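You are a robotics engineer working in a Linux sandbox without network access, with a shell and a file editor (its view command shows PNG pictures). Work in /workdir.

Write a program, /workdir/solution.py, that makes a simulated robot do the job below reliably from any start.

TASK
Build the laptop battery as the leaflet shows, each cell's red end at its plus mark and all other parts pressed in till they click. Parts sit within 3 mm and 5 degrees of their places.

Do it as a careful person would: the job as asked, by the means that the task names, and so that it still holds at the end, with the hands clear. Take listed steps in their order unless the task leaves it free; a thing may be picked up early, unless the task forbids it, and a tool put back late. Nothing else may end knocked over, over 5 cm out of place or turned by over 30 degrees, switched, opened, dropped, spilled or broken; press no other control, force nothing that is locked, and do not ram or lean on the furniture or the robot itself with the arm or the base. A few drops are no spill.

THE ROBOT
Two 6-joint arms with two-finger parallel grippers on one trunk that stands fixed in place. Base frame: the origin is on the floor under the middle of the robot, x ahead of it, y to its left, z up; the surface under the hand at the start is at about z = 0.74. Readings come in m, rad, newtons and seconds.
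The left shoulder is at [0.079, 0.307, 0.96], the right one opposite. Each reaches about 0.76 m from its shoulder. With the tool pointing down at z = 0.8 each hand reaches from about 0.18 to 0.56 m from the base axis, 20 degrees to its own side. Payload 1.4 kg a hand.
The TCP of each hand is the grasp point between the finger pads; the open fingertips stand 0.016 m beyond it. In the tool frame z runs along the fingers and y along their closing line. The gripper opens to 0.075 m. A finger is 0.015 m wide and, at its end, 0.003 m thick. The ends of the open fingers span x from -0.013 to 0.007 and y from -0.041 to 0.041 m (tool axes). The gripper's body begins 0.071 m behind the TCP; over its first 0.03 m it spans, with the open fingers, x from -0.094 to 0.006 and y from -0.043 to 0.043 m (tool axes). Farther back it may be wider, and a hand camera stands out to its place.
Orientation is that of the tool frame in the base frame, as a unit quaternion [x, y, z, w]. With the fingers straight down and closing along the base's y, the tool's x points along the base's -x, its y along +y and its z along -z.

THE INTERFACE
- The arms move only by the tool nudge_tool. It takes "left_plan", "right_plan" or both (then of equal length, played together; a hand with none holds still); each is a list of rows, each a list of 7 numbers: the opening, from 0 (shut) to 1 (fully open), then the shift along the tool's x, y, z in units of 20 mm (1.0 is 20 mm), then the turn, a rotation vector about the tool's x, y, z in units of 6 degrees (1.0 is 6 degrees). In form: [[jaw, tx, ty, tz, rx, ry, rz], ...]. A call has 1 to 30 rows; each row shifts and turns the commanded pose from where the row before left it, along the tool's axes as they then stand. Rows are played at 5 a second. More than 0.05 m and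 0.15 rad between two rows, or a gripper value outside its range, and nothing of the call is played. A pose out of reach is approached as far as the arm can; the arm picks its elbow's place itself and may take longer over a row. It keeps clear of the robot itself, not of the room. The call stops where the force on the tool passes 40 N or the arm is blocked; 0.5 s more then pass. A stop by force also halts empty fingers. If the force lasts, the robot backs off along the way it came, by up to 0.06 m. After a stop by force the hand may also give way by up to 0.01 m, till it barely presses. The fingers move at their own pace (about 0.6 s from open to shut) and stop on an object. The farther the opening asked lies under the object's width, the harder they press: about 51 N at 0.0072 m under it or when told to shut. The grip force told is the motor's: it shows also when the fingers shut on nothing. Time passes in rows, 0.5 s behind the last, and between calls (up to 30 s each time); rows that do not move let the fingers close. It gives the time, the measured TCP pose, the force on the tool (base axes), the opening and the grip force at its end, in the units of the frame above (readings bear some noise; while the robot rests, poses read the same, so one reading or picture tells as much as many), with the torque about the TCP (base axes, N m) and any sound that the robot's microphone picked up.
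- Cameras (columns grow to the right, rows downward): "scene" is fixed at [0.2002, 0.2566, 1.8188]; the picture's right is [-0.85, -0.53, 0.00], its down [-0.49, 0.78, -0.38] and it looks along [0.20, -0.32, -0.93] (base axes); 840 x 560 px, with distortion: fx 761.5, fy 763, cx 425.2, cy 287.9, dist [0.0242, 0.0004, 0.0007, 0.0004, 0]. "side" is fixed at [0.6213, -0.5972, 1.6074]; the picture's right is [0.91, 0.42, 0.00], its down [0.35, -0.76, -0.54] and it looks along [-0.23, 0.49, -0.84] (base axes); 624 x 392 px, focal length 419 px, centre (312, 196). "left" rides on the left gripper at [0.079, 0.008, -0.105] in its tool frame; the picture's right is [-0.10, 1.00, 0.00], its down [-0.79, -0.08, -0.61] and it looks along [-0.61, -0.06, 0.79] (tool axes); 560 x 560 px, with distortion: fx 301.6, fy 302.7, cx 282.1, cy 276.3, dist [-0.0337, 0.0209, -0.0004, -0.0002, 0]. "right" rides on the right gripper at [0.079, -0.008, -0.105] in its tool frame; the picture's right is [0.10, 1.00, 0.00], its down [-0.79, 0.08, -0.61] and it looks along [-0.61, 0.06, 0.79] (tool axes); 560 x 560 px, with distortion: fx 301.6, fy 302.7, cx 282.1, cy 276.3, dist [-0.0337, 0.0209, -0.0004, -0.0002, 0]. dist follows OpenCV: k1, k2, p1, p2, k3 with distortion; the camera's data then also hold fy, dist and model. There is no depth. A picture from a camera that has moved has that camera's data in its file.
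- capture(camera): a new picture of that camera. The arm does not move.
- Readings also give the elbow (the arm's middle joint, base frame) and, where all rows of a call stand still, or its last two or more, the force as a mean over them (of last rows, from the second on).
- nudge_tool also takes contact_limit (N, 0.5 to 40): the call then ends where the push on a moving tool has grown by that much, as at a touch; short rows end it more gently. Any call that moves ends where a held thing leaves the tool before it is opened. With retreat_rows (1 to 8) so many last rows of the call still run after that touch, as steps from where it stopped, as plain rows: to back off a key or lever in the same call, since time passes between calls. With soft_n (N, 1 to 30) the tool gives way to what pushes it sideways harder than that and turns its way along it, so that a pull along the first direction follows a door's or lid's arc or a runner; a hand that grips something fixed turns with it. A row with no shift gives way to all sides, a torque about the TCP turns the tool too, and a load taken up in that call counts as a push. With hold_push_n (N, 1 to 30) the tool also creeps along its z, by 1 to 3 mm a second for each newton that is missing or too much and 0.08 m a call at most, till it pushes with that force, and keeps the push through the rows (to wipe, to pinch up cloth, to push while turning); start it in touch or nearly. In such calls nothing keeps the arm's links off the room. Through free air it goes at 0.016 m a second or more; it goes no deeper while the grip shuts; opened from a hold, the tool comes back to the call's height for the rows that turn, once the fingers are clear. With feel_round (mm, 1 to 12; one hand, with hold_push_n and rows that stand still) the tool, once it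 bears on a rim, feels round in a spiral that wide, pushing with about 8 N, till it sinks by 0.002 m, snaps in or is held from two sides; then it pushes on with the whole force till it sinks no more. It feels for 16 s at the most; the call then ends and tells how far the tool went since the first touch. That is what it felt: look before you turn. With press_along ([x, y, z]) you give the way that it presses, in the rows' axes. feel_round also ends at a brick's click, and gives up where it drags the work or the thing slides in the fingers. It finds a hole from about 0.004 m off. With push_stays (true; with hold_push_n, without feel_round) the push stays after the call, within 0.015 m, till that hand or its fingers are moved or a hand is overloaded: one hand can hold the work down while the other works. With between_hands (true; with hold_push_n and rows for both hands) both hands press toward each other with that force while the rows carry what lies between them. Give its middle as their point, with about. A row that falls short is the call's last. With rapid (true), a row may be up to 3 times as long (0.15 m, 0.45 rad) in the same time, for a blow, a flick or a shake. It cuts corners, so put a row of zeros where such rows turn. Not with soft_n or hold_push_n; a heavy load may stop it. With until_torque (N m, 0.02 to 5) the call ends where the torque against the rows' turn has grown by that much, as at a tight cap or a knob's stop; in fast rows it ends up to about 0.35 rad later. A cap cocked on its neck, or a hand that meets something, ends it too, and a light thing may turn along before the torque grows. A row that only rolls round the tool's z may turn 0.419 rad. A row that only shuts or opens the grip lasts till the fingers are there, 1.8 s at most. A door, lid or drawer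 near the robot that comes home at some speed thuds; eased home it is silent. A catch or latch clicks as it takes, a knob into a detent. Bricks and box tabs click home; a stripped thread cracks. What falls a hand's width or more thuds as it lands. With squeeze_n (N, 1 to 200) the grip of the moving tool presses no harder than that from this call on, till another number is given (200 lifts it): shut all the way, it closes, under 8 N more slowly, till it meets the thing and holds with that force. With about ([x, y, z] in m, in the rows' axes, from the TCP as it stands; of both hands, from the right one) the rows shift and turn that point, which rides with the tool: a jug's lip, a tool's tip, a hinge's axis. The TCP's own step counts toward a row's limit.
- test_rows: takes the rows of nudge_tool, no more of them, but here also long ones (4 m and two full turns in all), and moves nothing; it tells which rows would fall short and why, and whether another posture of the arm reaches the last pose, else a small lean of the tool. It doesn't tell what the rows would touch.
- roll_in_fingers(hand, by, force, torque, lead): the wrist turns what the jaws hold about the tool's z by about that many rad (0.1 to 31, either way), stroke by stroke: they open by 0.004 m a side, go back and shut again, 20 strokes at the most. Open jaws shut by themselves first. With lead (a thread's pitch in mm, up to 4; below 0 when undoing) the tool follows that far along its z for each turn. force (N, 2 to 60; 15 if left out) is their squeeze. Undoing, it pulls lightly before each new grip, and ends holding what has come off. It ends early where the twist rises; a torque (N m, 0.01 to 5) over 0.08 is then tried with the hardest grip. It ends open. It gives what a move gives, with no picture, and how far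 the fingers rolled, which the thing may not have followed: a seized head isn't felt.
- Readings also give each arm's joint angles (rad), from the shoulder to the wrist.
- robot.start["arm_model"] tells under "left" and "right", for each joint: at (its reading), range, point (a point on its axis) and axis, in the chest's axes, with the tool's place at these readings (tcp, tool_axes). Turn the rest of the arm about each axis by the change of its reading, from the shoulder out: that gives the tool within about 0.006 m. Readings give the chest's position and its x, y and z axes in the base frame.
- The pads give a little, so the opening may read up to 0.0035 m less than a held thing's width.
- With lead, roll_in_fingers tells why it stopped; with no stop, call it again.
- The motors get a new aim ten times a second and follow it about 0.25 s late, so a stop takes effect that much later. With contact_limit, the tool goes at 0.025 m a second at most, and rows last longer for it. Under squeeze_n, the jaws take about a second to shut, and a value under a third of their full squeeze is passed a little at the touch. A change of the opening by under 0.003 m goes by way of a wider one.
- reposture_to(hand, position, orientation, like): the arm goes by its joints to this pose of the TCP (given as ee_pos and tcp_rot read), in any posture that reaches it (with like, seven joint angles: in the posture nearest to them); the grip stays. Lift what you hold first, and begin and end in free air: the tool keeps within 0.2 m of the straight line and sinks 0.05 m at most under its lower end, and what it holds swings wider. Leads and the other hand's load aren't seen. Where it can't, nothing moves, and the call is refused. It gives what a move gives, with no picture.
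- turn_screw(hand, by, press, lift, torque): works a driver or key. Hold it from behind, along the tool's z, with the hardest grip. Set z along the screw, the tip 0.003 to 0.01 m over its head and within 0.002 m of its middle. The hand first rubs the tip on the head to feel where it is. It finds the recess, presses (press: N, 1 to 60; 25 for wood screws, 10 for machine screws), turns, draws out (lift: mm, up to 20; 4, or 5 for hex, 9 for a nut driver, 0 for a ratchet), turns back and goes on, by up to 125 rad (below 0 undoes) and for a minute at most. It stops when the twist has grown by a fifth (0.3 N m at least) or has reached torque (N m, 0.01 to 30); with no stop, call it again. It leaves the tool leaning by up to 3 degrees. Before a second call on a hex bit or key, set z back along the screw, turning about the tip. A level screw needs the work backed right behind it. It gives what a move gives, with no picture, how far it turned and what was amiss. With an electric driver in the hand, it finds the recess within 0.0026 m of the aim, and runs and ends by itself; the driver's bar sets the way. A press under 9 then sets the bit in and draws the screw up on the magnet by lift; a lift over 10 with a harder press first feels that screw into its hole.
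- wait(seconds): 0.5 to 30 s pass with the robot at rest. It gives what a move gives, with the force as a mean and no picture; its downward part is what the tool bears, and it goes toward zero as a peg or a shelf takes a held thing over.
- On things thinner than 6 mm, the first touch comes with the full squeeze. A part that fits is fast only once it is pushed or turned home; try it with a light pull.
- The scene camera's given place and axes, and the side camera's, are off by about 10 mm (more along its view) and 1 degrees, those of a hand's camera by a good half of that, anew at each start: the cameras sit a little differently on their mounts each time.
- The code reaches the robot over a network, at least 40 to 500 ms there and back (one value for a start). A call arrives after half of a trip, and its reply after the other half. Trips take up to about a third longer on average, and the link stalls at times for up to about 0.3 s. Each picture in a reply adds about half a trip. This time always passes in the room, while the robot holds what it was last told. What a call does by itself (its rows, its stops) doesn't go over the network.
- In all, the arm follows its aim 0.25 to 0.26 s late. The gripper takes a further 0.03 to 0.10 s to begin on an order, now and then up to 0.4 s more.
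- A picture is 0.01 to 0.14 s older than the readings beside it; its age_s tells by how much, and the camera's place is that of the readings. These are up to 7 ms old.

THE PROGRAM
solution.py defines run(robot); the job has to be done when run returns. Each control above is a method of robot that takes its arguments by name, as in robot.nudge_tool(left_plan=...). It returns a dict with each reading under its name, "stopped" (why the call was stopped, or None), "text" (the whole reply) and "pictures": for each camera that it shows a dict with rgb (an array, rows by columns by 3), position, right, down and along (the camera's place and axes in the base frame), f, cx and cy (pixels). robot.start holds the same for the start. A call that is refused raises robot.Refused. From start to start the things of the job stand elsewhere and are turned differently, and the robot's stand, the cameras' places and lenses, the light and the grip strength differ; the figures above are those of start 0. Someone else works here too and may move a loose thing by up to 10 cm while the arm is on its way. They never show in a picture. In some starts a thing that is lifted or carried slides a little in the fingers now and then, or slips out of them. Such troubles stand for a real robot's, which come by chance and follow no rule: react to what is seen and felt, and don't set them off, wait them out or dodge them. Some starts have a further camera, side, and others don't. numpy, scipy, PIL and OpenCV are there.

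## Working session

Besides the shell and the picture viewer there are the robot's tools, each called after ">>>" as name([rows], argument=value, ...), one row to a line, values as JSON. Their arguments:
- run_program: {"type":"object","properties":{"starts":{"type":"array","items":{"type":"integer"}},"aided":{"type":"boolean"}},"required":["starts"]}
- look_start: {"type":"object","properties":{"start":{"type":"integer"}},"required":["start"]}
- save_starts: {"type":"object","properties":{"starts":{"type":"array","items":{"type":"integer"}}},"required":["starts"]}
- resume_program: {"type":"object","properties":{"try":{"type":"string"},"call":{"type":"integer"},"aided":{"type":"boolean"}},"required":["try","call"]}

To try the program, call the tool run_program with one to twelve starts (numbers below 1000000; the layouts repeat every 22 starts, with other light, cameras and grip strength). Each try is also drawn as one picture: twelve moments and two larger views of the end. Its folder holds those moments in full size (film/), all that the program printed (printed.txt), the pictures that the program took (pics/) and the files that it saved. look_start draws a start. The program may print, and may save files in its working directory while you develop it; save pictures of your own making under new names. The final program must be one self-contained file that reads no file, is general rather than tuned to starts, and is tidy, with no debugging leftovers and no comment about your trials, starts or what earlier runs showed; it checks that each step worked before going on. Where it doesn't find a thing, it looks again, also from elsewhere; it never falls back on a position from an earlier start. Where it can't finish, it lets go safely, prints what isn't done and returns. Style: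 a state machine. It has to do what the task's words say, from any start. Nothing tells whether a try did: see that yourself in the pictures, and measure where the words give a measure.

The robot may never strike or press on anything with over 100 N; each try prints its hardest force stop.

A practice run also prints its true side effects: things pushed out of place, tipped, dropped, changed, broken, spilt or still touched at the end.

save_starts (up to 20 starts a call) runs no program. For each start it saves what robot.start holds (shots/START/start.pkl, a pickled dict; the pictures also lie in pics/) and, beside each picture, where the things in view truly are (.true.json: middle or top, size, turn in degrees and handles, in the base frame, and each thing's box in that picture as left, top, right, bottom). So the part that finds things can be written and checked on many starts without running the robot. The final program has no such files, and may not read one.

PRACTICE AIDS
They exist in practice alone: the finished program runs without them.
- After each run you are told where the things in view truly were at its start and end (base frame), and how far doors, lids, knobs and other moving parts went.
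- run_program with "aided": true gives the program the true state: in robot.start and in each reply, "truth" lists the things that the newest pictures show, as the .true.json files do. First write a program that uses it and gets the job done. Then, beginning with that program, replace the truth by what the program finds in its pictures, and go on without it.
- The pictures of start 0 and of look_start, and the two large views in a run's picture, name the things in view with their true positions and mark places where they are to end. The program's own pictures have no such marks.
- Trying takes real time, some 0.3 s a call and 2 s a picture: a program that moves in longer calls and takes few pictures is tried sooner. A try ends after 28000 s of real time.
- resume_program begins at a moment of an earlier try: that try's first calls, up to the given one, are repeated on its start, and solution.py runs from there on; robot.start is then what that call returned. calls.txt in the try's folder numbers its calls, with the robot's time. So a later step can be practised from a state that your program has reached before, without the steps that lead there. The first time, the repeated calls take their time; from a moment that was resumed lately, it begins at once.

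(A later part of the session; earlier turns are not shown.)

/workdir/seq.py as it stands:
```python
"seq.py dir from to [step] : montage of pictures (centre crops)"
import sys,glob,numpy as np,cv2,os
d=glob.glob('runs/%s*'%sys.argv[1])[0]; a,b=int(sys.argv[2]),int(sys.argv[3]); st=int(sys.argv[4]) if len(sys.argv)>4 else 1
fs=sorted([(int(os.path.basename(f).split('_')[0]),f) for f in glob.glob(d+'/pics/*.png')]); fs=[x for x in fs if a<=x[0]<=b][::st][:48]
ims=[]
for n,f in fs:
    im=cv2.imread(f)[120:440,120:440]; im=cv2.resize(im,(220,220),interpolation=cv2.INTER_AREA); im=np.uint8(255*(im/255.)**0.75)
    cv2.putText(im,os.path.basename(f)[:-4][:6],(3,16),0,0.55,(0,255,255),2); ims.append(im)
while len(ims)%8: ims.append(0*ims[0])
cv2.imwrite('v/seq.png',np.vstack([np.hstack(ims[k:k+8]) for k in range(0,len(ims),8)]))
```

>>> run_program(starts=[155,156,157,158,159,160,161,162,163,164,165,166])

```text
start 155: the program ran to its end; ended at 1208 s after 824 calls; force stops 0; side effects: none; picture: runs/063_start155/film.png
truly, at the start (base frame, m): green cell middle [0.25, 0.07, 0.749], turned -178.0 degrees; green cell middle [0.268, 0.245, 0.749], turned -125.0 degrees; green cell middle [0.331, 0.218, 0.752], turned -84.0 degrees; green cell middle [0.376, 0.175, 0.753], turned -90.0 degrees; green cell middle [0.418, 0.175, 0.753], turned -90.0 degrees; green cell middle [0.531, 0.207, 0.749], turned -29.0 degrees; orange contact plate middle [0.536, -0.22, 0.749], turned 80.0 degrees; orange contact plate middle [0.336, -0.25, 0.749], turned 94.0 degrees; orange contact plate middle [0.284, -0.215, 0.749], turned 114.0 degrees; orange contact plate middle [0.417, -0.335, 0.749], turned -51.0 degrees; green protection board middle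 [0.202, -0.145, 0.748], turned 53.0 degrees; white connector block middle [0.357, -0.295, 0.749], turned -8.0 degrees; blue charge gauge middle [0.276, 0.032, 0.748], turned 155.0 degrees; yellow heat sensor middle [0.293, -0.172, 0.748], turned -6.0 degrees; black battery lid middle [0.519, -0.016, 0.749], turned -84.0 degrees; red locking tab middle [0.283, -0.277, 0.748], turned -39.0 degrees
truly, at the end (base frame, m): green cell middle [0.366, -0.123, 0.758], turned -90.0 degrees; green cell middle [0.343, 0.022, 0.758], turned -90.0 degrees; green cell middle [0.343, -0.051, 0.758], turned -90.0 degrees; green cell middle [0.344, -0.123, 0.758], turned -90.0 degrees; green cell middle [0.366, -0.051, 0.758], turned -90.0 degrees; green cell middle [0.366, 0.02, 0.758], turned -90.0 degrees; orange contact plate middle [0.354, 0.057, 0.758], turned 90.0 degrees; orange contact plate middle [0.355, -0.086, 0.758], turned 90.0 degrees; orange contact plate middle [0.355, -0.158, 0.758], turned 90.0 degrees; orange contact plate middle [0.355, -0.015, 0.758], turned -90.0 degrees; white connector block middle [0.382, -0.057, 0.758], turned 90.0 degrees; blue charge gauge middle [0.382, -0.103, 0.758], turned -90.0 degrees; yellow heat sensor middle [0.382, -0.141, 0.758], turned 91.0 degrees; black battery lid middle [0.36, -0.051, 0.765], turned -90.0 degrees; red locking tab middle [0.359, 0.075, 0.757], turned 92.0 degrees; grey rubber foot middle [0.354, 0.041, 0.776], turned 90.0 degrees
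A part sounds loose and is pressed in again.
A part sounds loose and is pressed in again.
The battery is built.

start 156: the program ran to its end; ended at 1659 s after 1032 calls; force stops 0; side effects: none; picture: runs/063_start156/film.png
truly, at the start (base frame, m): green cell middle [0.251, 0.184, 0.749], turned -176.0 degrees; green cell middle [0.298, 0.257, 0.753], turned -75.0 degrees; green cell middle [0.364, 0.331, 0.749], turned -180.0 degrees; green cell middle [0.428, 0.185, 0.753], turned 119.0 degrees; green cell middle [0.544, 0.179, 0.749], turned 174.0 degrees; green cell middle [0.613, 0.24, 0.749], turned 138.0 degrees; orange contact plate middle [0.539, -0.177, 0.753], turned -76.0 degrees; orange contact plate middle [0.417, -0.23, 0.749], turned 74.0 degrees; orange contact plate middle [0.31, -0.042, 0.749], turned -10.0 degrees; orange contact plate middle [0.338, -0.144, 0.749], turned 159.0 degrees; green protection board middle [0.3, 0.106, 0.748], turned -47.0 degrees; white connector block middle [0.257, -0.063, 0.749], turned 170.0 degrees; blue charge gauge middle [0.242, 0.081, 0.748], turned 101.0 degrees; yellow heat sensor middle [0.382, 0.157, 0.748], turned 158.0 degrees; black battery lid middle [0.57, 0.021, 0.749], turned -89.0 degrees; red locking tab middle [0.261, -0.117, 0.748], turned 97.0 degrees
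truly, at the end (base frame, m): green cell middle [0.394, 0.0, 0.758], turned -90.0 degrees; green cell middle [0.394, -0.072, 0.758], turned -90.0 degrees; green cell middle [0.394, 0.072, 0.758], turned -90.0 degrees; green cell middle [0.416, 0.0, 0.758], turned -90.0 degrees; green cell middle [0.416, 0.072, 0.758], turned -90.0 degrees; orange contact plate middle [0.405, 0.108, 0.758], turned -91.0 degrees; orange contact plate middle [0.405, 0.036, 0.758], turned 90.0 degrees; orange contact plate middle [0.405, -0.107, 0.758], turned -90.0 degrees; orange contact plate middle [0.405, -0.035, 0.758], turned 90.0 degrees; green protection board middle [0.432, 0.065, 0.757], turned -90.0 degrees; white connector block middle [0.432, -0.005, 0.758], turned 90.0 degrees; blue charge gauge middle [0.432, -0.051, 0.758], turned 90.0 degrees; black battery lid middle [0.41, 0.001, 0.765], turned -90.0 degrees; red locking tab middle [0.41, 0.126, 0.757], turned 91.0 degrees; grey rubber foot middle [0.404, 0.093, 0.776], turned -90.0 degrees; red locking tab middle [0.41, -0.125, 0.757], turned -90.0 degrees
The cell has slipped out of the fingers.
The lid is not home and is taken out again.
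A part sounds loose and is pressed in again.
The battery is built.

start 157: the program ran to its end; ended at 1440 s after 972 calls; force stops 0; side effects: none; picture: runs/063_start157/film.png
truly, at the start (base frame, m): green cell middle [0.245, 0.287, 0.749], turned 41.0 degrees; green cell middle [0.32, 0.327, 0.751], turned 88.0 degrees; green cell middle [0.384, 0.275, 0.753], turned -90.0 degrees; green cell middle [0.426, 0.275, 0.753], turned -90.0 degrees; green cell middle [0.468, 0.275, 0.753], turned -90.0 degrees; green cell middle [0.579, 0.242, 0.749], turned 26.0 degrees; orange contact plate middle [0.461, 0.011, 0.749], turned 159.0 degrees; orange contact plate middle [0.345, 0.029, 0.749], turned 161.0 degrees; orange contact plate middle [0.614, 0.145, 0.749], turned 138.0 degrees; orange contact plate middle [0.426, -0.139, 0.749], turned -21.0 degrees; green protection board middle [0.367, -0.209, 0.748], turned 10.0 degrees; white connector block middle [0.31, -0.016, 0.749], turned 101.0 degrees; blue charge gauge middle [0.257, -0.23, 0.748], turned 24.0 degrees; yellow heat sensor middle [0.325, 0.168, 0.748], turned 85.0 degrees; black battery lid middle [0.53, 0.071, 0.749], turned -86.0 degrees; red locking tab middle [0.25, -0.05, 0.748], turned -7.0 degrees
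truly, at the end (base frame, m): green cell middle [0.394, 0.12, 0.758], turned -90.0 degrees; green cell middle [0.417, 0.121, 0.758], turned -90.0 degrees; green cell middle [0.394, -0.022, 0.758], turned -90.0 degrees; green cell middle [0.417, -0.023, 0.758], turned -90.0 degrees; green cell middle [0.416, 0.049, 0.758], turned -90.0 degrees; green cell middle [0.394, 0.049, 0.758], turned -90.0 degrees; orange contact plate middle [0.405, 0.085, 0.758], turned -90.0 degrees; orange contact plate middle [0.405, 0.014, 0.758], turned -90.0 degrees; orange contact plate middle [0.406, 0.157, 0.758], turned -90.0 degrees; orange contact plate middle [0.405, -0.058, 0.758], turned -90.0 degrees; green protection board middle [0.432, 0.113, 0.757], turned 89.0 degrees; white connector block middle [0.432, 0.043, 0.758], turned 90.0 degrees; blue charge gauge middle [0.432, -0.003, 0.758], turned 90.0 degrees; yellow heat sensor middle [0.432, -0.041, 0.758], turned 90.0 degrees; black battery lid middle [0.41, 0.05, 0.765], turned -90.0 degrees; red locking tab middle [0.41, -0.076, 0.757], turned -90.0 degrees
The cell has slipped out of the fingers.
A part sounds loose and is pressed in again.
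The lid is not home and is taken out again.
The lid is not home and is taken out again.
The battery is built.

start 158: the program ran to its end; ended at 1243 s after 876 calls; force stops 0; side effects: none; picture: runs/063_start158/film.png
truly, at the start (base frame, m): green cell middle [0.293, 0.191, 0.749], turned 108.0 degrees; green cell middle [0.298, 0.079, 0.749], turned 76.0 degrees; green cell middle [0.434, 0.15, 0.753], turned -90.0 degrees; green cell middle [0.469, 0.133, 0.753], turned 90.0 degrees; green cell middle [0.518, 0.175, 0.753], turned -90.0 degrees; green cell middle [0.668, 0.162, 0.749], turned 47.0 degrees; orange contact plate middle [0.312, -0.085, 0.749], turned 68.0 degrees; orange contact plate middle [0.3, -0.214, 0.749], turned 70.0 degrees; orange contact plate middle [0.488, -0.322, 0.749], turned -128.0 degrees; orange contact plate middle [0.41, -0.258, 0.749], turned -97.0 degrees; green protection board middle [0.39, -0.011, 0.748], turned -99.0 degrees; white connector block middle [0.35, 0.082, 0.749], turned 112.0 degrees; blue charge gauge middle [0.356, 0.029, 0.748], turned 61.0 degrees; yellow heat sensor middle [0.368, -0.163, 0.748], turned -6.0 degrees; black battery lid middle [0.601, -0.013, 0.749], turned -88.0 degrees; red locking tab middle [0.289, -0.046, 0.748], turned 88.0 degrees
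truly, at the end (base frame, m): green cell middle [0.465, 0.021, 0.758], turned -90.0 degrees; green cell middle [0.465, -0.123, 0.758], turned -90.0 degrees; green cell middle [0.443, -0.123, 0.758], turned -90.0 degrees; green cell middle [0.443, -0.05, 0.758], turned -90.0 degrees; green cell middle [0.465, -0.051, 0.758], turned -90.0 degrees; green cell middle [0.443, 0.021, 0.758], turned -90.0 degrees; orange contact plate middle [0.454, -0.158, 0.758], turned 90.0 degrees; orange contact plate middle [0.454, -0.086, 0.758], turned 90.0 degrees; orange contact plate middle [0.454, 0.057, 0.758], turned -91.0 degrees; orange contact plate middle [0.454, -0.015, 0.758], turned -90.0 degrees; green protection board middle [0.481, 0.013, 0.757], turned -90.0 degrees; white connector block middle [0.481, -0.057, 0.758], turned 90.0 degrees; blue charge gauge middle [0.481, -0.103, 0.758], turned 90.0 degrees; yellow heat sensor middle [0.481, -0.141, 0.758], turned -90.0 degrees; black battery lid middle [0.459, -0.051, 0.765], turned -90.0 degrees; red locking tab middle [0.459, -0.176, 0.757], turned -90.0 degrees
A part sounds loose and is pressed in again.
The battery is built.

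start 159: the program ran to its end; ended at 1782 s after 1182 calls; force stops 0; side effects: none; picture: runs/063_start159/film.png
truly, at the start (base frame, m): green cell middle [0.374, 0.241, 0.749], turned 39.0 degrees; green cell middle [0.442, 0.175, 0.753], turned -90.0 degrees; green cell middle [0.484, 0.175, 0.753], turned -90.0 degrees; green cell middle [0.526, 0.175, 0.753], turned -90.0 degrees; green cell middle [0.592, 0.144, 0.753], turned -123.0 degrees; green cell middle [0.695, 0.224, 0.749], turned 2.0 degrees; orange contact plate middle [0.551, -0.25, 0.749], turned -176.0 degrees; orange contact plate middle [0.559, -0.303, 0.749], turned -101.0 degrees; orange contact plate middle [0.36, -0.265, 0.749], turned 178.0 degrees; orange contact plate middle [0.695, -0.187, 0.749], turned 179.0 degrees; green protection board middle [0.472, -0.3, 0.748], turned 60.0 degrees; white connector block middle [0.416, -0.014, 0.749], turned 71.0 degrees; blue charge gauge middle [0.715, -0.287, 0.748], turned -21.0 degrees; yellow heat sensor middle [0.325, -0.141, 0.748], turned 105.0 degrees; black battery lid middle [0.63, -0.015, 0.749], turned -90.0 degrees; red locking tab middle [0.572, -0.103, 0.748], turned 152.0 degrees
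truly, at the end (base frame, m): green cell middle [0.494, -0.122, 0.758], turned -90.0 degrees; green cell middle [0.516, -0.123, 0.758], turned -90.0 degrees; green cell middle [0.516, -0.051, 0.758], turned -90.0 degrees; green cell middle [0.494, -0.051, 0.758], turned -90.0 degrees; green cell middle [0.516, 0.022, 0.758], turned -90.0 degrees; green cell middle [0.493, 0.021, 0.758], turned -90.0 degrees; orange contact plate middle [0.504, -0.015, 0.758], turned -90.0 degrees; orange contact plate middle [0.504, -0.086, 0.758], turned -90.0 degrees; orange contact plate middle [0.505, -0.158, 0.758], turned 91.0 degrees; orange contact plate middle [0.504, 0.057, 0.758], turned -90.0 degrees; green protection board middle [0.531, 0.013, 0.757], turned 90.0 degrees; white connector block middle [0.531, -0.057, 0.758], turned -90.0 degrees; blue charge gauge middle [0.531, -0.103, 0.758], turned 90.0 degrees; yellow heat sensor middle [0.531, -0.141, 0.758], turned 90.0 degrees; black battery lid middle [0.509, -0.051, 0.765], turned -90.0 degrees; red locking tab middle [0.509, 0.075, 0.757], turned 90.0 degrees
A part sounds loose and is pressed in again.
The lid is not home and is taken out again.
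The lid is not home and is taken out again.
The lid is not home and is taken out again.
The battery is built.

start 160: the program ran to its end; ended at 1836 s after 1111 calls; force stops 0; side effects: none; picture: runs/063_start160/film.png
truly, at the start (base frame, m): green cell middle [0.241, 0.244, 0.749], turned -143.0 degrees; green cell middle [0.289, 0.158, 0.749], turned -112.0 degrees; green cell middle [0.384, 0.275, 0.753], turned -90.0 degrees; green cell middle [0.426, 0.275, 0.753], turned -90.0 degrees; green cell middle [0.468, 0.275, 0.753], turned -90.0 degrees; green cell middle [0.51, 0.275, 0.753], turned -90.0 degrees; orange contact plate middle [0.287, -0.212, 0.749], turned 173.0 degrees; orange contact plate middle [0.335, -0.179, 0.749], turned -73.0 degrees; orange contact plate middle [0.624, -0.155, 0.749], turned 152.0 degrees; orange contact plate middle [0.464, -0.238, 0.749], turned -114.0 degrees; green protection board middle [0.313, -0.002, 0.748], turned -89.0 degrees; white connector block middle [0.492, -0.054, 0.749], turned -30.0 degrees; blue charge gauge middle [0.349, -0.124, 0.748], turned -35.0 degrees; yellow heat sensor middle [0.305, 0.062, 0.748], turned 23.0 degrees; black battery lid middle [0.568, 0.107, 0.749], turned -71.0 degrees; red locking tab middle [0.394, -0.158, 0.748], turned 75.0 degrees
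truly, at the end (base frame, m): green cell middle [0.394, 0.05, 0.758], turned -90.0 degrees; green cell middle [0.416, -0.022, 0.758], turned -90.0 degrees; green cell middle [0.394, -0.021, 0.758], turned -90.0 degrees; green cell middle [0.416, 0.051, 0.758], turned -89.0 degrees; green cell middle [0.417, 0.122, 0.758], turned -90.0 degrees; green cell middle [0.394, 0.122, 0.758], turned -90.0 degrees; orange contact plate middle [0.405, 0.015, 0.758], turned 90.0 degrees; orange contact plate middle [0.405, -0.057, 0.758], turned -90.0 degrees; orange contact plate middle [0.406, 0.158, 0.758], turned 90.0 degrees; green protection board middle [0.432, 0.114, 0.757], turned -90.0 degrees; white connector block middle [0.432, 0.044, 0.758], turned -90.0 degrees; blue charge gauge middle [0.432, -0.002, 0.758], turned -90.0 degrees; yellow heat sensor middle [0.432, -0.04, 0.758], turned 90.0 degrees; black battery lid middle [0.411, 0.051, 0.765], turned -90.0 degrees; red locking tab middle [0.41, -0.075, 0.757], turned 90.0 degrees; grey rubber foot middle [0.405, 0.143, 0.776], turned 90.0 degrees
The cell has slipped out of the fingers.
The cell has slipped out of the fingers.
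The cell has slipped out of the fingers.
The battery is built.

start 161: the program ran to its end; ended at 1850 s after 670 calls; force stops 0; side effects: none; picture: runs/063_start161/film.png
truly, at the start (base frame, m): green cell middle [0.354, 0.132, 0.751], turned -153.0 degrees; green cell middle [0.435, 0.196, 0.749], turned 144.0 degrees; green cell middle [0.484, 0.125, 0.753], turned -90.0 degrees; green cell middle [0.526, 0.125, 0.753], turned -90.0 degrees; green cell middle [0.517, 0.191, 0.749], turned 177.0 degrees; green cell middle [0.568, 0.13, 0.753], turned -90.0 degrees; orange contact plate middle [0.352, -0.346, 0.749], turned 133.0 degrees; orange contact plate middle [0.385, -0.158, 0.749], turned 18.0 degrees; orange contact plate middle [0.448, -0.017, 0.749], turned 151.0 degrees; orange contact plate middle [0.765, -0.336, 0.749], turned 15.0 degrees; green protection board middle [0.344, -0.022, 0.748], turned 88.0 degrees; white connector block middle [0.441, -0.278, 0.749], turned -127.0 degrees; blue charge gauge middle [0.341, -0.277, 0.748], turned 85.0 degrees; yellow heat sensor middle [0.377, 0.073, 0.748], turned 51.0 degrees; black battery lid middle [0.63, -0.065, 0.749], turned -90.0 degrees; red locking tab middle [0.505, -0.306, 0.748], turned 38.0 degrees
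truly, at the end (base frame, m): green cell middle [0.354, 0.132, 0.751], turned -153.0 degrees; green cell middle [0.435, 0.196, 0.749], turned 144.0 degrees; green cell middle [0.484, 0.125, 0.753], turned -90.0 degrees; green cell middle [0.526, 0.125, 0.753], turned -90.0 degrees; green cell middle [0.517, 0.191, 0.749], turned 177.0 degrees; green cell middle [0.568, 0.13, 0.753], turned -90.0 degrees; orange contact plate middle [0.504, -0.208, 0.758], turned 90.0 degrees; orange contact plate middle [0.504, -0.137, 0.758], turned 90.0 degrees; orange contact plate middle [0.504, -0.065, 0.758], turned 90.0 degrees; orange contact plate middle [0.785, -0.322, 0.742], turned -139.0 degrees; green protection board middle [0.344, -0.022, 0.748], turned 88.0 degrees; white connector block middle [0.441, -0.278, 0.749], turned -127.0 degrees; blue charge gauge middle [0.341, -0.277, 0.748], turned 85.0 degrees; yellow heat sensor middle [0.377, 0.073, 0.748], turned 51.0 degrees; black battery lid middle [0.63, -0.065, 0.749], turned -90.0 degrees; red locking tab middle [0.505, -0.306, 0.748], turned 38.0 degrees
Giving up: the contact plate would not go in.
Not done: contact plate, protection board, connector block, charge gauge, heat sensor, cell, cell, cell, cell, cell, cell, lid, locking tab, locking tab, grey pad, grey pad

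start 162: the program ran to its end; ended at 1480 s after 808 calls; force stops 0; side effects: none; picture: runs/063_start162/film.png
truly, at the start (base frame, m): green cell middle [0.267, 0.207, 0.752], turned -6.0 degrees; green cell middle [0.342, 0.225, 0.753], turned -90.0 degrees; green cell middle [0.384, 0.225, 0.753], turned -90.0 degrees; green cell middle [0.426, 0.225, 0.753], turned -90.0 degrees; green cell middle [0.468, 0.225, 0.753], turned -90.0 degrees; green cell middle [0.633, 0.284, 0.749], turned -11.0 degrees; orange contact plate middle [0.561, 0.201, 0.749], turned 42.0 degrees; orange contact plate middle [0.423, -0.216, 0.749], turned -160.0 degrees; orange contact plate middle [0.59, -0.071, 0.749], turned 15.0 degrees; orange contact plate middle [0.341, -0.058, 0.749], turned 11.0 degrees; green protection board middle [0.279, -0.12, 0.748], turned 22.0 degrees; white connector block middle [0.338, -0.257, 0.749], turned 120.0 degrees; blue charge gauge middle [0.603, -0.308, 0.748], turned -2.0 degrees; yellow heat sensor middle [0.595, 0.131, 0.748], turned 116.0 degrees; black battery lid middle [0.53, 0.035, 0.749], turned -90.0 degrees; red locking tab middle [0.466, 0.022, 0.748], turned -160.0 degrees
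truly, at the end (base frame, m): green cell middle [0.416, 0.072, 0.758], turned -90.0 degrees; green cell middle [0.394, 0.001, 0.758], turned -90.0 degrees; green cell middle [0.417, -0.071, 0.758], turned -90.0 degrees; green cell middle [0.417, 0.0, 0.758], turned -90.0 degrees; green cell middle [0.394, -0.071, 0.758], turned -90.0 degrees; green cell middle [0.395, 0.072, 0.758], turned -90.0 degrees; orange contact plate middle [0.405, 0.036, 0.758], turned 90.0 degrees; orange contact plate middle [0.405, -0.036, 0.758], turned 90.0 degrees; orange contact plate middle [0.405, 0.107, 0.758], turned 90.0 degrees; orange contact plate middle [0.406, -0.107, 0.758], turned -90.0 degrees; green protection board middle [0.432, 0.064, 0.757], turned -90.0 degrees; white connector block middle [0.432, -0.006, 0.758], turned 90.0 degrees; blue charge gauge middle [0.432, -0.052, 0.758], turned 90.0 degrees; yellow heat sensor middle [0.432, -0.09, 0.758], turned 90.0 degrees; black battery lid middle [0.41, 0.0, 0.765], turned -90.0 degrees; red locking tab middle [0.41, 0.126, 0.757], turned 90.0 degrees
The battery is built.

start 163: the program ran to its end; ended at 2015 s after 1227 calls; force stops 0; side effects: none; picture: runs/063_start163/film.png
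truly, at the start (base frame, m): green cell middle [0.322, 0.25, 0.749], turned -31.0 degrees; green cell middle [0.257, 0.08, 0.749], turned -79.0 degrees; green cell middle [0.363, 0.244, 0.749], turned 90.0 degrees; green cell middle [0.403, 0.185, 0.753], turned 102.0 degrees; green cell middle [0.468, 0.175, 0.753], turned -90.0 degrees; green cell middle [0.584, 0.21, 0.749], turned -30.0 degrees; orange contact plate middle [0.611, -0.21, 0.749], turned -156.0 degrees; orange contact plate middle [0.37, -0.314, 0.749], turned -16.0 degrees; orange contact plate middle [0.262, -0.243, 0.749], turned 138.0 degrees; orange contact plate middle [0.478, -0.011, 0.749], turned -20.0 degrees; green protection board middle [0.407, -0.283, 0.748], turned -97.0 degrees; white connector block middle [0.337, -0.017, 0.749], turned -167.0 degrees; blue charge gauge middle [0.302, -0.126, 0.748], turned 5.0 degrees; yellow heat sensor middle [0.326, -0.065, 0.748], turned 37.0 degrees; black battery lid middle [0.537, -0.006, 0.749], turned -91.0 degrees; red locking tab middle [0.648, -0.337, 0.748], turned 18.0 degrees
truly, at the end (base frame, m): green cell middle [0.416, -0.05, 0.758], turned -90.0 degrees; green cell middle [0.416, -0.123, 0.758], turned -90.0 degrees; green cell middle [0.416, 0.021, 0.758], turned -90.0 degrees; green cell middle [0.393, -0.051, 0.758], turned -90.0 degrees; green cell middle [0.393, -0.123, 0.758], turned -90.0 degrees; green cell middle [0.394, 0.021, 0.758], turned -90.0 degrees; orange contact plate middle [0.405, 0.057, 0.758], turned -90.0 degrees; orange contact plate middle [0.404, -0.158, 0.758], turned -90.0 degrees; orange contact plate middle [0.405, -0.086, 0.758], turned 90.0 degrees; orange contact plate middle [0.405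, -0.015, 0.758], turned -90.0 degrees; green protection board middle [0.432, 0.013, 0.757], turned 90.0 degrees; white connector block middle [0.432, -0.057, 0.758], turned -90.0 degrees; blue charge gauge middle [0.431, -0.103, 0.758], turned 90.0 degrees; yellow heat sensor middle [0.431, -0.141, 0.758], turned 90.0 degrees; black battery lid middle [0.41, -0.051, 0.765], turned -90.0 degrees; red locking tab middle [0.411, 0.075, 0.757], turned -91.0 degrees
A part sounds loose and is pressed in again.
The cell is not home and is taken out again.
A part sounds loose and is pressed in again.
The lid is not home and is taken out again.
The lid is not home and is taken out again.
The lid is not home and is taken out again.
A part sounds loose and is pressed in again.
The lid is not home and is taken out again.
The lid has slipped out of the fingers.
The lid is not home and is taken out again.
A part sounds loose and is pressed in again.
The battery is built.

start 164: the program ran to its end; ended at 1238 s after 807 calls; force stops 0; side effects: none; picture: runs/063_start164/film.png
truly, at the start (base frame, m): green cell middle [0.218, 0.112, 0.749], turned -120.0 degrees; green cell middle [0.283, 0.319, 0.752], turned -107.0 degrees; green cell middle [0.334, 0.275, 0.753], turned -90.0 degrees; green cell middle [0.386, 0.234, 0.752], turned 118.0 degrees; green cell middle [0.521, 0.323, 0.749], turned 15.0 degrees; green cell middle [0.513, 0.251, 0.749], turned 79.0 degrees; orange contact plate middle [0.543, 0.182, 0.749], turned 169.0 degrees; orange contact plate middle [0.234, -0.021, 0.749], turned 119.0 degrees; orange contact plate middle [0.592, -0.181, 0.749], turned -82.0 degrees; orange contact plate middle [0.536, -0.149, 0.749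], turned 154.0 degrees; green protection board middle [0.253, -0.091, 0.748], turned 145.0 degrees; white connector block middle [0.211, 0.052, 0.749], turned -158.0 degrees; blue charge gauge middle [0.349, -0.14, 0.748], turned -94.0 degrees; yellow heat sensor middle [0.183, -0.055, 0.748], turned 99.0 degrees; black battery lid middle [0.469, 0.07, 0.749], turned -91.0 degrees; red locking tab middle [0.299, -0.175, 0.748], turned 150.0 degrees
truly, at the end (base frame, m): green cell middle [0.366, 0.121, 0.758], turned -90.0 degrees; green cell middle [0.344, -0.022, 0.758], turned -90.0 degrees; green cell middle [0.366, -0.023, 0.758], turned -90.0 degrees; green cell middle [0.366, 0.049, 0.758], turned -90.0 degrees; green cell middle [0.344, 0.05, 0.758], turned -90.0 degrees; green cell middle [0.344, 0.121, 0.758], turned -90.0 degrees; orange contact plate middle [0.355, 0.157, 0.758], turned 90.0 degrees; orange contact plate middle [0.355, -0.058, 0.758], turned 89.0 degrees; orange contact plate middle [0.355, 0.085, 0.758], turned -90.0 degrees; orange contact plate middle [0.355, 0.014, 0.758], turned 90.0 degrees; green protection board middle [0.382, 0.113, 0.757], turned 90.0 degrees; white connector block middle [0.382, 0.043, 0.758], turned 90.0 degrees; blue charge gauge middle [0.382, -0.003, 0.758], turned -90.0 degrees; yellow heat sensor middle [0.382, -0.041, 0.758], turned 91.0 degrees; black battery lid middle [0.36, 0.05, 0.765], turned -90.0 degrees; red locking tab middle [0.36, -0.076, 0.757], turned -90.0 degrees
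A part sounds loose and is pressed in again.
A part sounds loose and is pressed in again.
The battery is built.

start 165: the program ran to its end; ended at 1865 s after 1169 calls; force stops 0; side effects: none; picture: runs/063_start165/film.png
truly, at the start (base frame, m): green cell middle [0.365, 0.028, 0.749], turned -40.0 degrees; green cell middle [0.436, 0.084, 0.749], turned 122.0 degrees; green cell middle [0.454, 0.194, 0.754], turned -151.0 degrees; green cell middle [0.526, 0.175, 0.753], turned -90.0 degrees; green cell middle [0.568, 0.195, 0.753], turned -90.0 degrees; green cell middle [0.631, 0.209, 0.753], turned 59.0 degrees; orange contact plate middle [0.568, -0.12, 0.749], turned 18.0 degrees; orange contact plate middle [0.415, -0.196, 0.749], turned -17.0 degrees; orange contact plate middle [0.461, -0.267, 0.749], turned -88.0 degrees; orange contact plate middle [0.725, -0.183, 0.749], turned 133.0 degrees; green protection board middle [0.339, 0.231, 0.748], turned -158.0 degrees; white connector block middle [0.421, -0.339, 0.749], turned 168.0 degrees; blue charge gauge middle [0.567, -0.245, 0.748], turned 84.0 degrees; yellow heat sensor middle [0.415, -0.12, 0.748], turned 16.0 degrees; black battery lid middle [0.648, -0.005, 0.749], turned -100.0 degrees; red locking tab middle [0.356, -0.137, 0.748], turned -121.0 degrees
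truly, at the end (base frame, m): green cell middle [0.515, -0.12, 0.758], turned -90.0 degrees; green cell middle [0.494, -0.12, 0.758], turned -90.0 degrees; green cell middle [0.494, -0.05, 0.758], turned -91.0 degrees; green cell middle [0.516, -0.05, 0.758], turned -90.0 degrees; green cell middle [0.517, 0.022, 0.758], turned -90.0 degrees; green cell middle [0.494, 0.022, 0.758], turned -90.0 degrees; orange contact plate middle [0.505, -0.014, 0.758], turned -91.0 degrees; orange contact plate middle [0.505, -0.086, 0.758], turned -90.0 degrees; orange contact plate middle [0.505, -0.157, 0.758], turned -90.0 degrees; orange contact plate middle [0.506, 0.057, 0.758], turned 90.0 degrees; green protection board middle [0.532, 0.014, 0.757], turned -90.0 degrees; white connector block middle [0.532, -0.056, 0.758], turned -91.0 degrees; blue charge gauge middle [0.532, -0.102, 0.758], turned 90.0 degrees; yellow heat sensor middle [0.531, -0.14, 0.758], turned -91.0 degrees; black battery lid middle [0.51, -0.05, 0.765], turned -90.0 degrees; red locking tab middle [0.51, -0.175, 0.757], turned 90.0 degrees
A part sounds loose and is pressed in again.
The lid is not home and is taken out again.
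A part sounds loose and is pressed in again.
The battery is built.

start 166: the program ran to its end; ended at 1633 s after 1080 calls; force stops 0; side effects: none; picture: runs/063_start166/film.png
truly, at the start (base frame, m): green cell middle [0.262, 0.203, 0.749], turned 28.0 degrees; green cell middle [0.342, 0.275, 0.753], turned -90.0 degrees; green cell middle [0.384, 0.275, 0.753], turned -90.0 degrees; green cell middle [0.426, 0.275, 0.753], turned -90.0 degrees; green cell middle [0.468, 0.275, 0.753], turned -90.0 degrees; green cell middle [0.599, 0.339, 0.749], turned -36.0 degrees; orange contact plate middle [0.509, -0.23, 0.749], turned 31.0 degrees; orange contact plate middle [0.484, 0.187, 0.749], turned 163.0 degrees; orange contact plate middle [0.264, 0.061, 0.749], turned -25.0 degrees; orange contact plate middle [0.509, -0.131, 0.753], turned 98.0 degrees; green protection board middle [0.473, 0.013, 0.748], turned 96.0 degrees; white connector block middle [0.258, -0.025, 0.749], turned 75.0 degrees; blue charge gauge middle [0.342, -0.192, 0.748], turned -55.0 degrees; yellow heat sensor middle [0.324, 0.079, 0.748], turned 32.0 degrees; black battery lid middle [0.554, 0.094, 0.749], turned -81.0 degrees; red locking tab middle [0.412, -0.198, 0.748], turned 116.0 degrees
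truly, at the end (base frame, m): green cell middle [0.394, 0.05, 0.758], turned -90.0 degrees; green cell middle [0.415, 0.051, 0.758], turned -90.0 degrees; green cell middle [0.416, -0.022, 0.758], turned -90.0 degrees; green cell middle [0.394, -0.021, 0.758], turned -90.0 degrees; green cell middle [0.415, 0.122, 0.758], turned -90.0 degrees; green cell middle [0.394, 0.122, 0.758], turned -90.0 degrees; orange contact plate middle [0.405, -0.057, 0.758], turned -89.0 degrees; orange contact plate middle [0.404, 0.086, 0.758], turned -89.0 degrees; orange contact plate middle [0.405, 0.015, 0.758], turned -91.0 degrees; orange contact plate middle [0.404, 0.158, 0.758], turned -89.0 degrees; green protection board middle [0.431, 0.114, 0.757], turned 90.0 degrees; white connector block middle [0.431, 0.044, 0.758], turned 91.0 degrees; blue charge gauge middle [0.432, -0.002, 0.758], turned 90.0 degrees; yellow heat sensor middle [0.432, -0.04, 0.758], turned 90.0 degrees; black battery lid middle [0.41, 0.051, 0.765], turned -90.0 degrees; red locking tab middle [0.411, -0.075, 0.757], turned -90.0 degrees
A part sounds loose and is pressed in again.
A part sounds loose and is pressed in again.
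The lid is not home and is taken out again.
A part sounds loose and is pressed in again.
The lid is not home and is taken out again.
The grey pad is not home and is taken out again.
The battery is built.
```

```bash
cd /workdir; python ends.py 063; ls runs/063_start161/pics | grep png | sort -n | tr '\n' ' ' | cut -c1-1500; python seq.py 063_start161 200 420; sed -n '/^class Pick/,/^class Meeting/p' src/k_plan.py
```

```text
000_left.png 000_right.png 000_scene.png 000_side.png 004_right.png 006_right.png 009_right.png 011_right.png 014_right.png 016_right.png 019_right.png 022_right.png 027_right.png 030_right.png 033_right.png 035_right.png 038_right.png 040_right.png 042_right.png 046_right.png 049_right.png 052_right.png 054_right.png 058_left.png 060_left.png 063_left.png 065_left.png 068_left.png 070_left.png 073_left.png 076_left.png 080_left.png 082_left.png 084_left.png 087_left.png 089_left.png 091_left.png 094_left.png 097_left.png 101_left.png 103_left.png 105_left.png 109_right.png 111_right.png 122_right.png 127_right.png 129_right.png 141_right.png 145_right.png 147_right.png 156_right.png 160_right.png 162_right.png 172_right.png 182_right.png 184_right.png 193_right.png 197_right.png 200_right.png 210_right.png 224_right.png 226_right.png 242_right.png 246_right.png 249_right.png 253_right.png 256_right.png 258_right.png 260_right.png 263_right.png 265_right.png 267_right.png 270_right.png 274_left.png 278_right.png 281_left.png 285_right.png 288_left.png 292_right.png 295_left.png 299_right.png 302_right.png 306_right.png 311_right.png 313_right.png 316_right.png 318_right.png 320_right.png 323_right.png 325_right.png 327_right.png 329_right.png 332_right.png 334_right.png 336_right.png 339_left.png 343_right.png 346_right.png 350_right.png 353_right.png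 356_right.png 358_right.png 360_right.png 363_left.png 365_left.png 369_left.png 371_left.png 373_left.png 376_right.png 378_r
class Pick:
    """The cheapest way for an arm to take a part to a seat, at once (direct) or by way of a free spot.

    It is blind if the part cannot be seen well from where it is gripped."""

    def __init__(self, arm, part, seat, tray, around, bound):
        self.arm, self.part, self.cost, self.odds = arm, part, bound, 1.0
        grips = Grips(part.kind, part.pose)
        poses = part.pose @ grips.pick
        own = grips.cost + reach_cost(arm, poses, backed(poses, 0.05))
        least = np.full(len(own), DETOUR)
        k = grips.fit_to_seat & (own < bound)
        least[k] = np.minimum(seating_costs(arm, seat, tray, grips.hold[k]).min(1), DETOUR)
        for k in np.array_split(np.argsort(own + least), len(least) // 120):
            if (own + least)[k[0]] >= self.cost:
                break
            seating = np.where(least[k] < DETOUR, seating_costs(arm, seat, tray, grips.hold[k], around).min(1), np.inf)
            risk = around.cost(poses[k], finger_points(grips.opening[k]), 4 * MM)
            cost = own[k] + np.where(part.doubtful & (risk > 20), np.inf, risk) + np.minimum(seating, DETOUR)
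            if cost.min() < self.cost:
                best, self.cost, self.direct = k[cost.argmin()], cost.min(), seating[cost.argmin()] < DETOUR
                self.grip, self.opening, self.axis = grips.pick[best], grips.opening[best], grips.axis[best]
                self.width, self.rest = part.kind.size[self.axis], np.eye(3) if part.pose[2, 2] > 0.8 else grips.rests[best]
                grazing = abs(part.pose[2, 2]) < 0.8 and (poses[best, :3, :3] @ arm.mount[:3, 2])[2] > -0.35
                self.blind = grazing or sight_cost(poses[best]) > DETOUR
                self.passing = grips.passing[best]


class Rake:
    """The cheapest way for an arm to set a fingertip on the table behind a part and rake it toward its base."""

    opening, blind = FULL_OPENING, True

    def __init__(self, arm, part, around):
        self.arm, self.part = arm, part
        inward, points = unit((arm.kin.base - part.pose[:3, 3]) * [1, 1, 0]), finger_points(self.opening)
        slant, turn, pitch, lean = choices((-15, 0, 15), np.r_[-110:-69:10, 70:111:10], (-18, 0, 18), np.r_[-69:-44:3, 45:70:3, -30:31:15])
        R = pointing(np.angle(complex(*inward[:2]), deg=True) + turn, pitch, lean)
        ways = Rotation.from_euler("z", slant[:, None], degrees=True).apply(inward)
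        ends = placed(pose(R), points[:16].reshape(4, 4, 3).mean(0))
        tips = np.c_[ends[np.arange(len(R)), ends[..., 2].argmin(1), :2], placed(pose(R), points)[..., 2].min(1)]
        behind = (part.kind.size / 2 / np.maximum(abs(ways @ part.pose[:3, :3]), 1e-3)).min(1, keepdims=True) + 9 * MM
        poses = pose(R, np.r_[part.pose[:2, 3], TABLE_Z] - behind * ways - tips)
        cost = 3 * DETOUR + 0.2 * abs(slant) + 20 * (1 + R[:, 2, 2]) + reach_cost(arm, poses, shifted(poses, 0.07 * ways))
        cost += np.max([around.cost(shifted(poses, far * ways), points, 0.015) for far in (0, 0.035, 0.07)], 0)
        self.cost, self.grip, self.way = cost.min(), inv(part.pose) @ poses[cost.argmin()], 0.07 * ways[cost.argmin()]


class Meeting:
```

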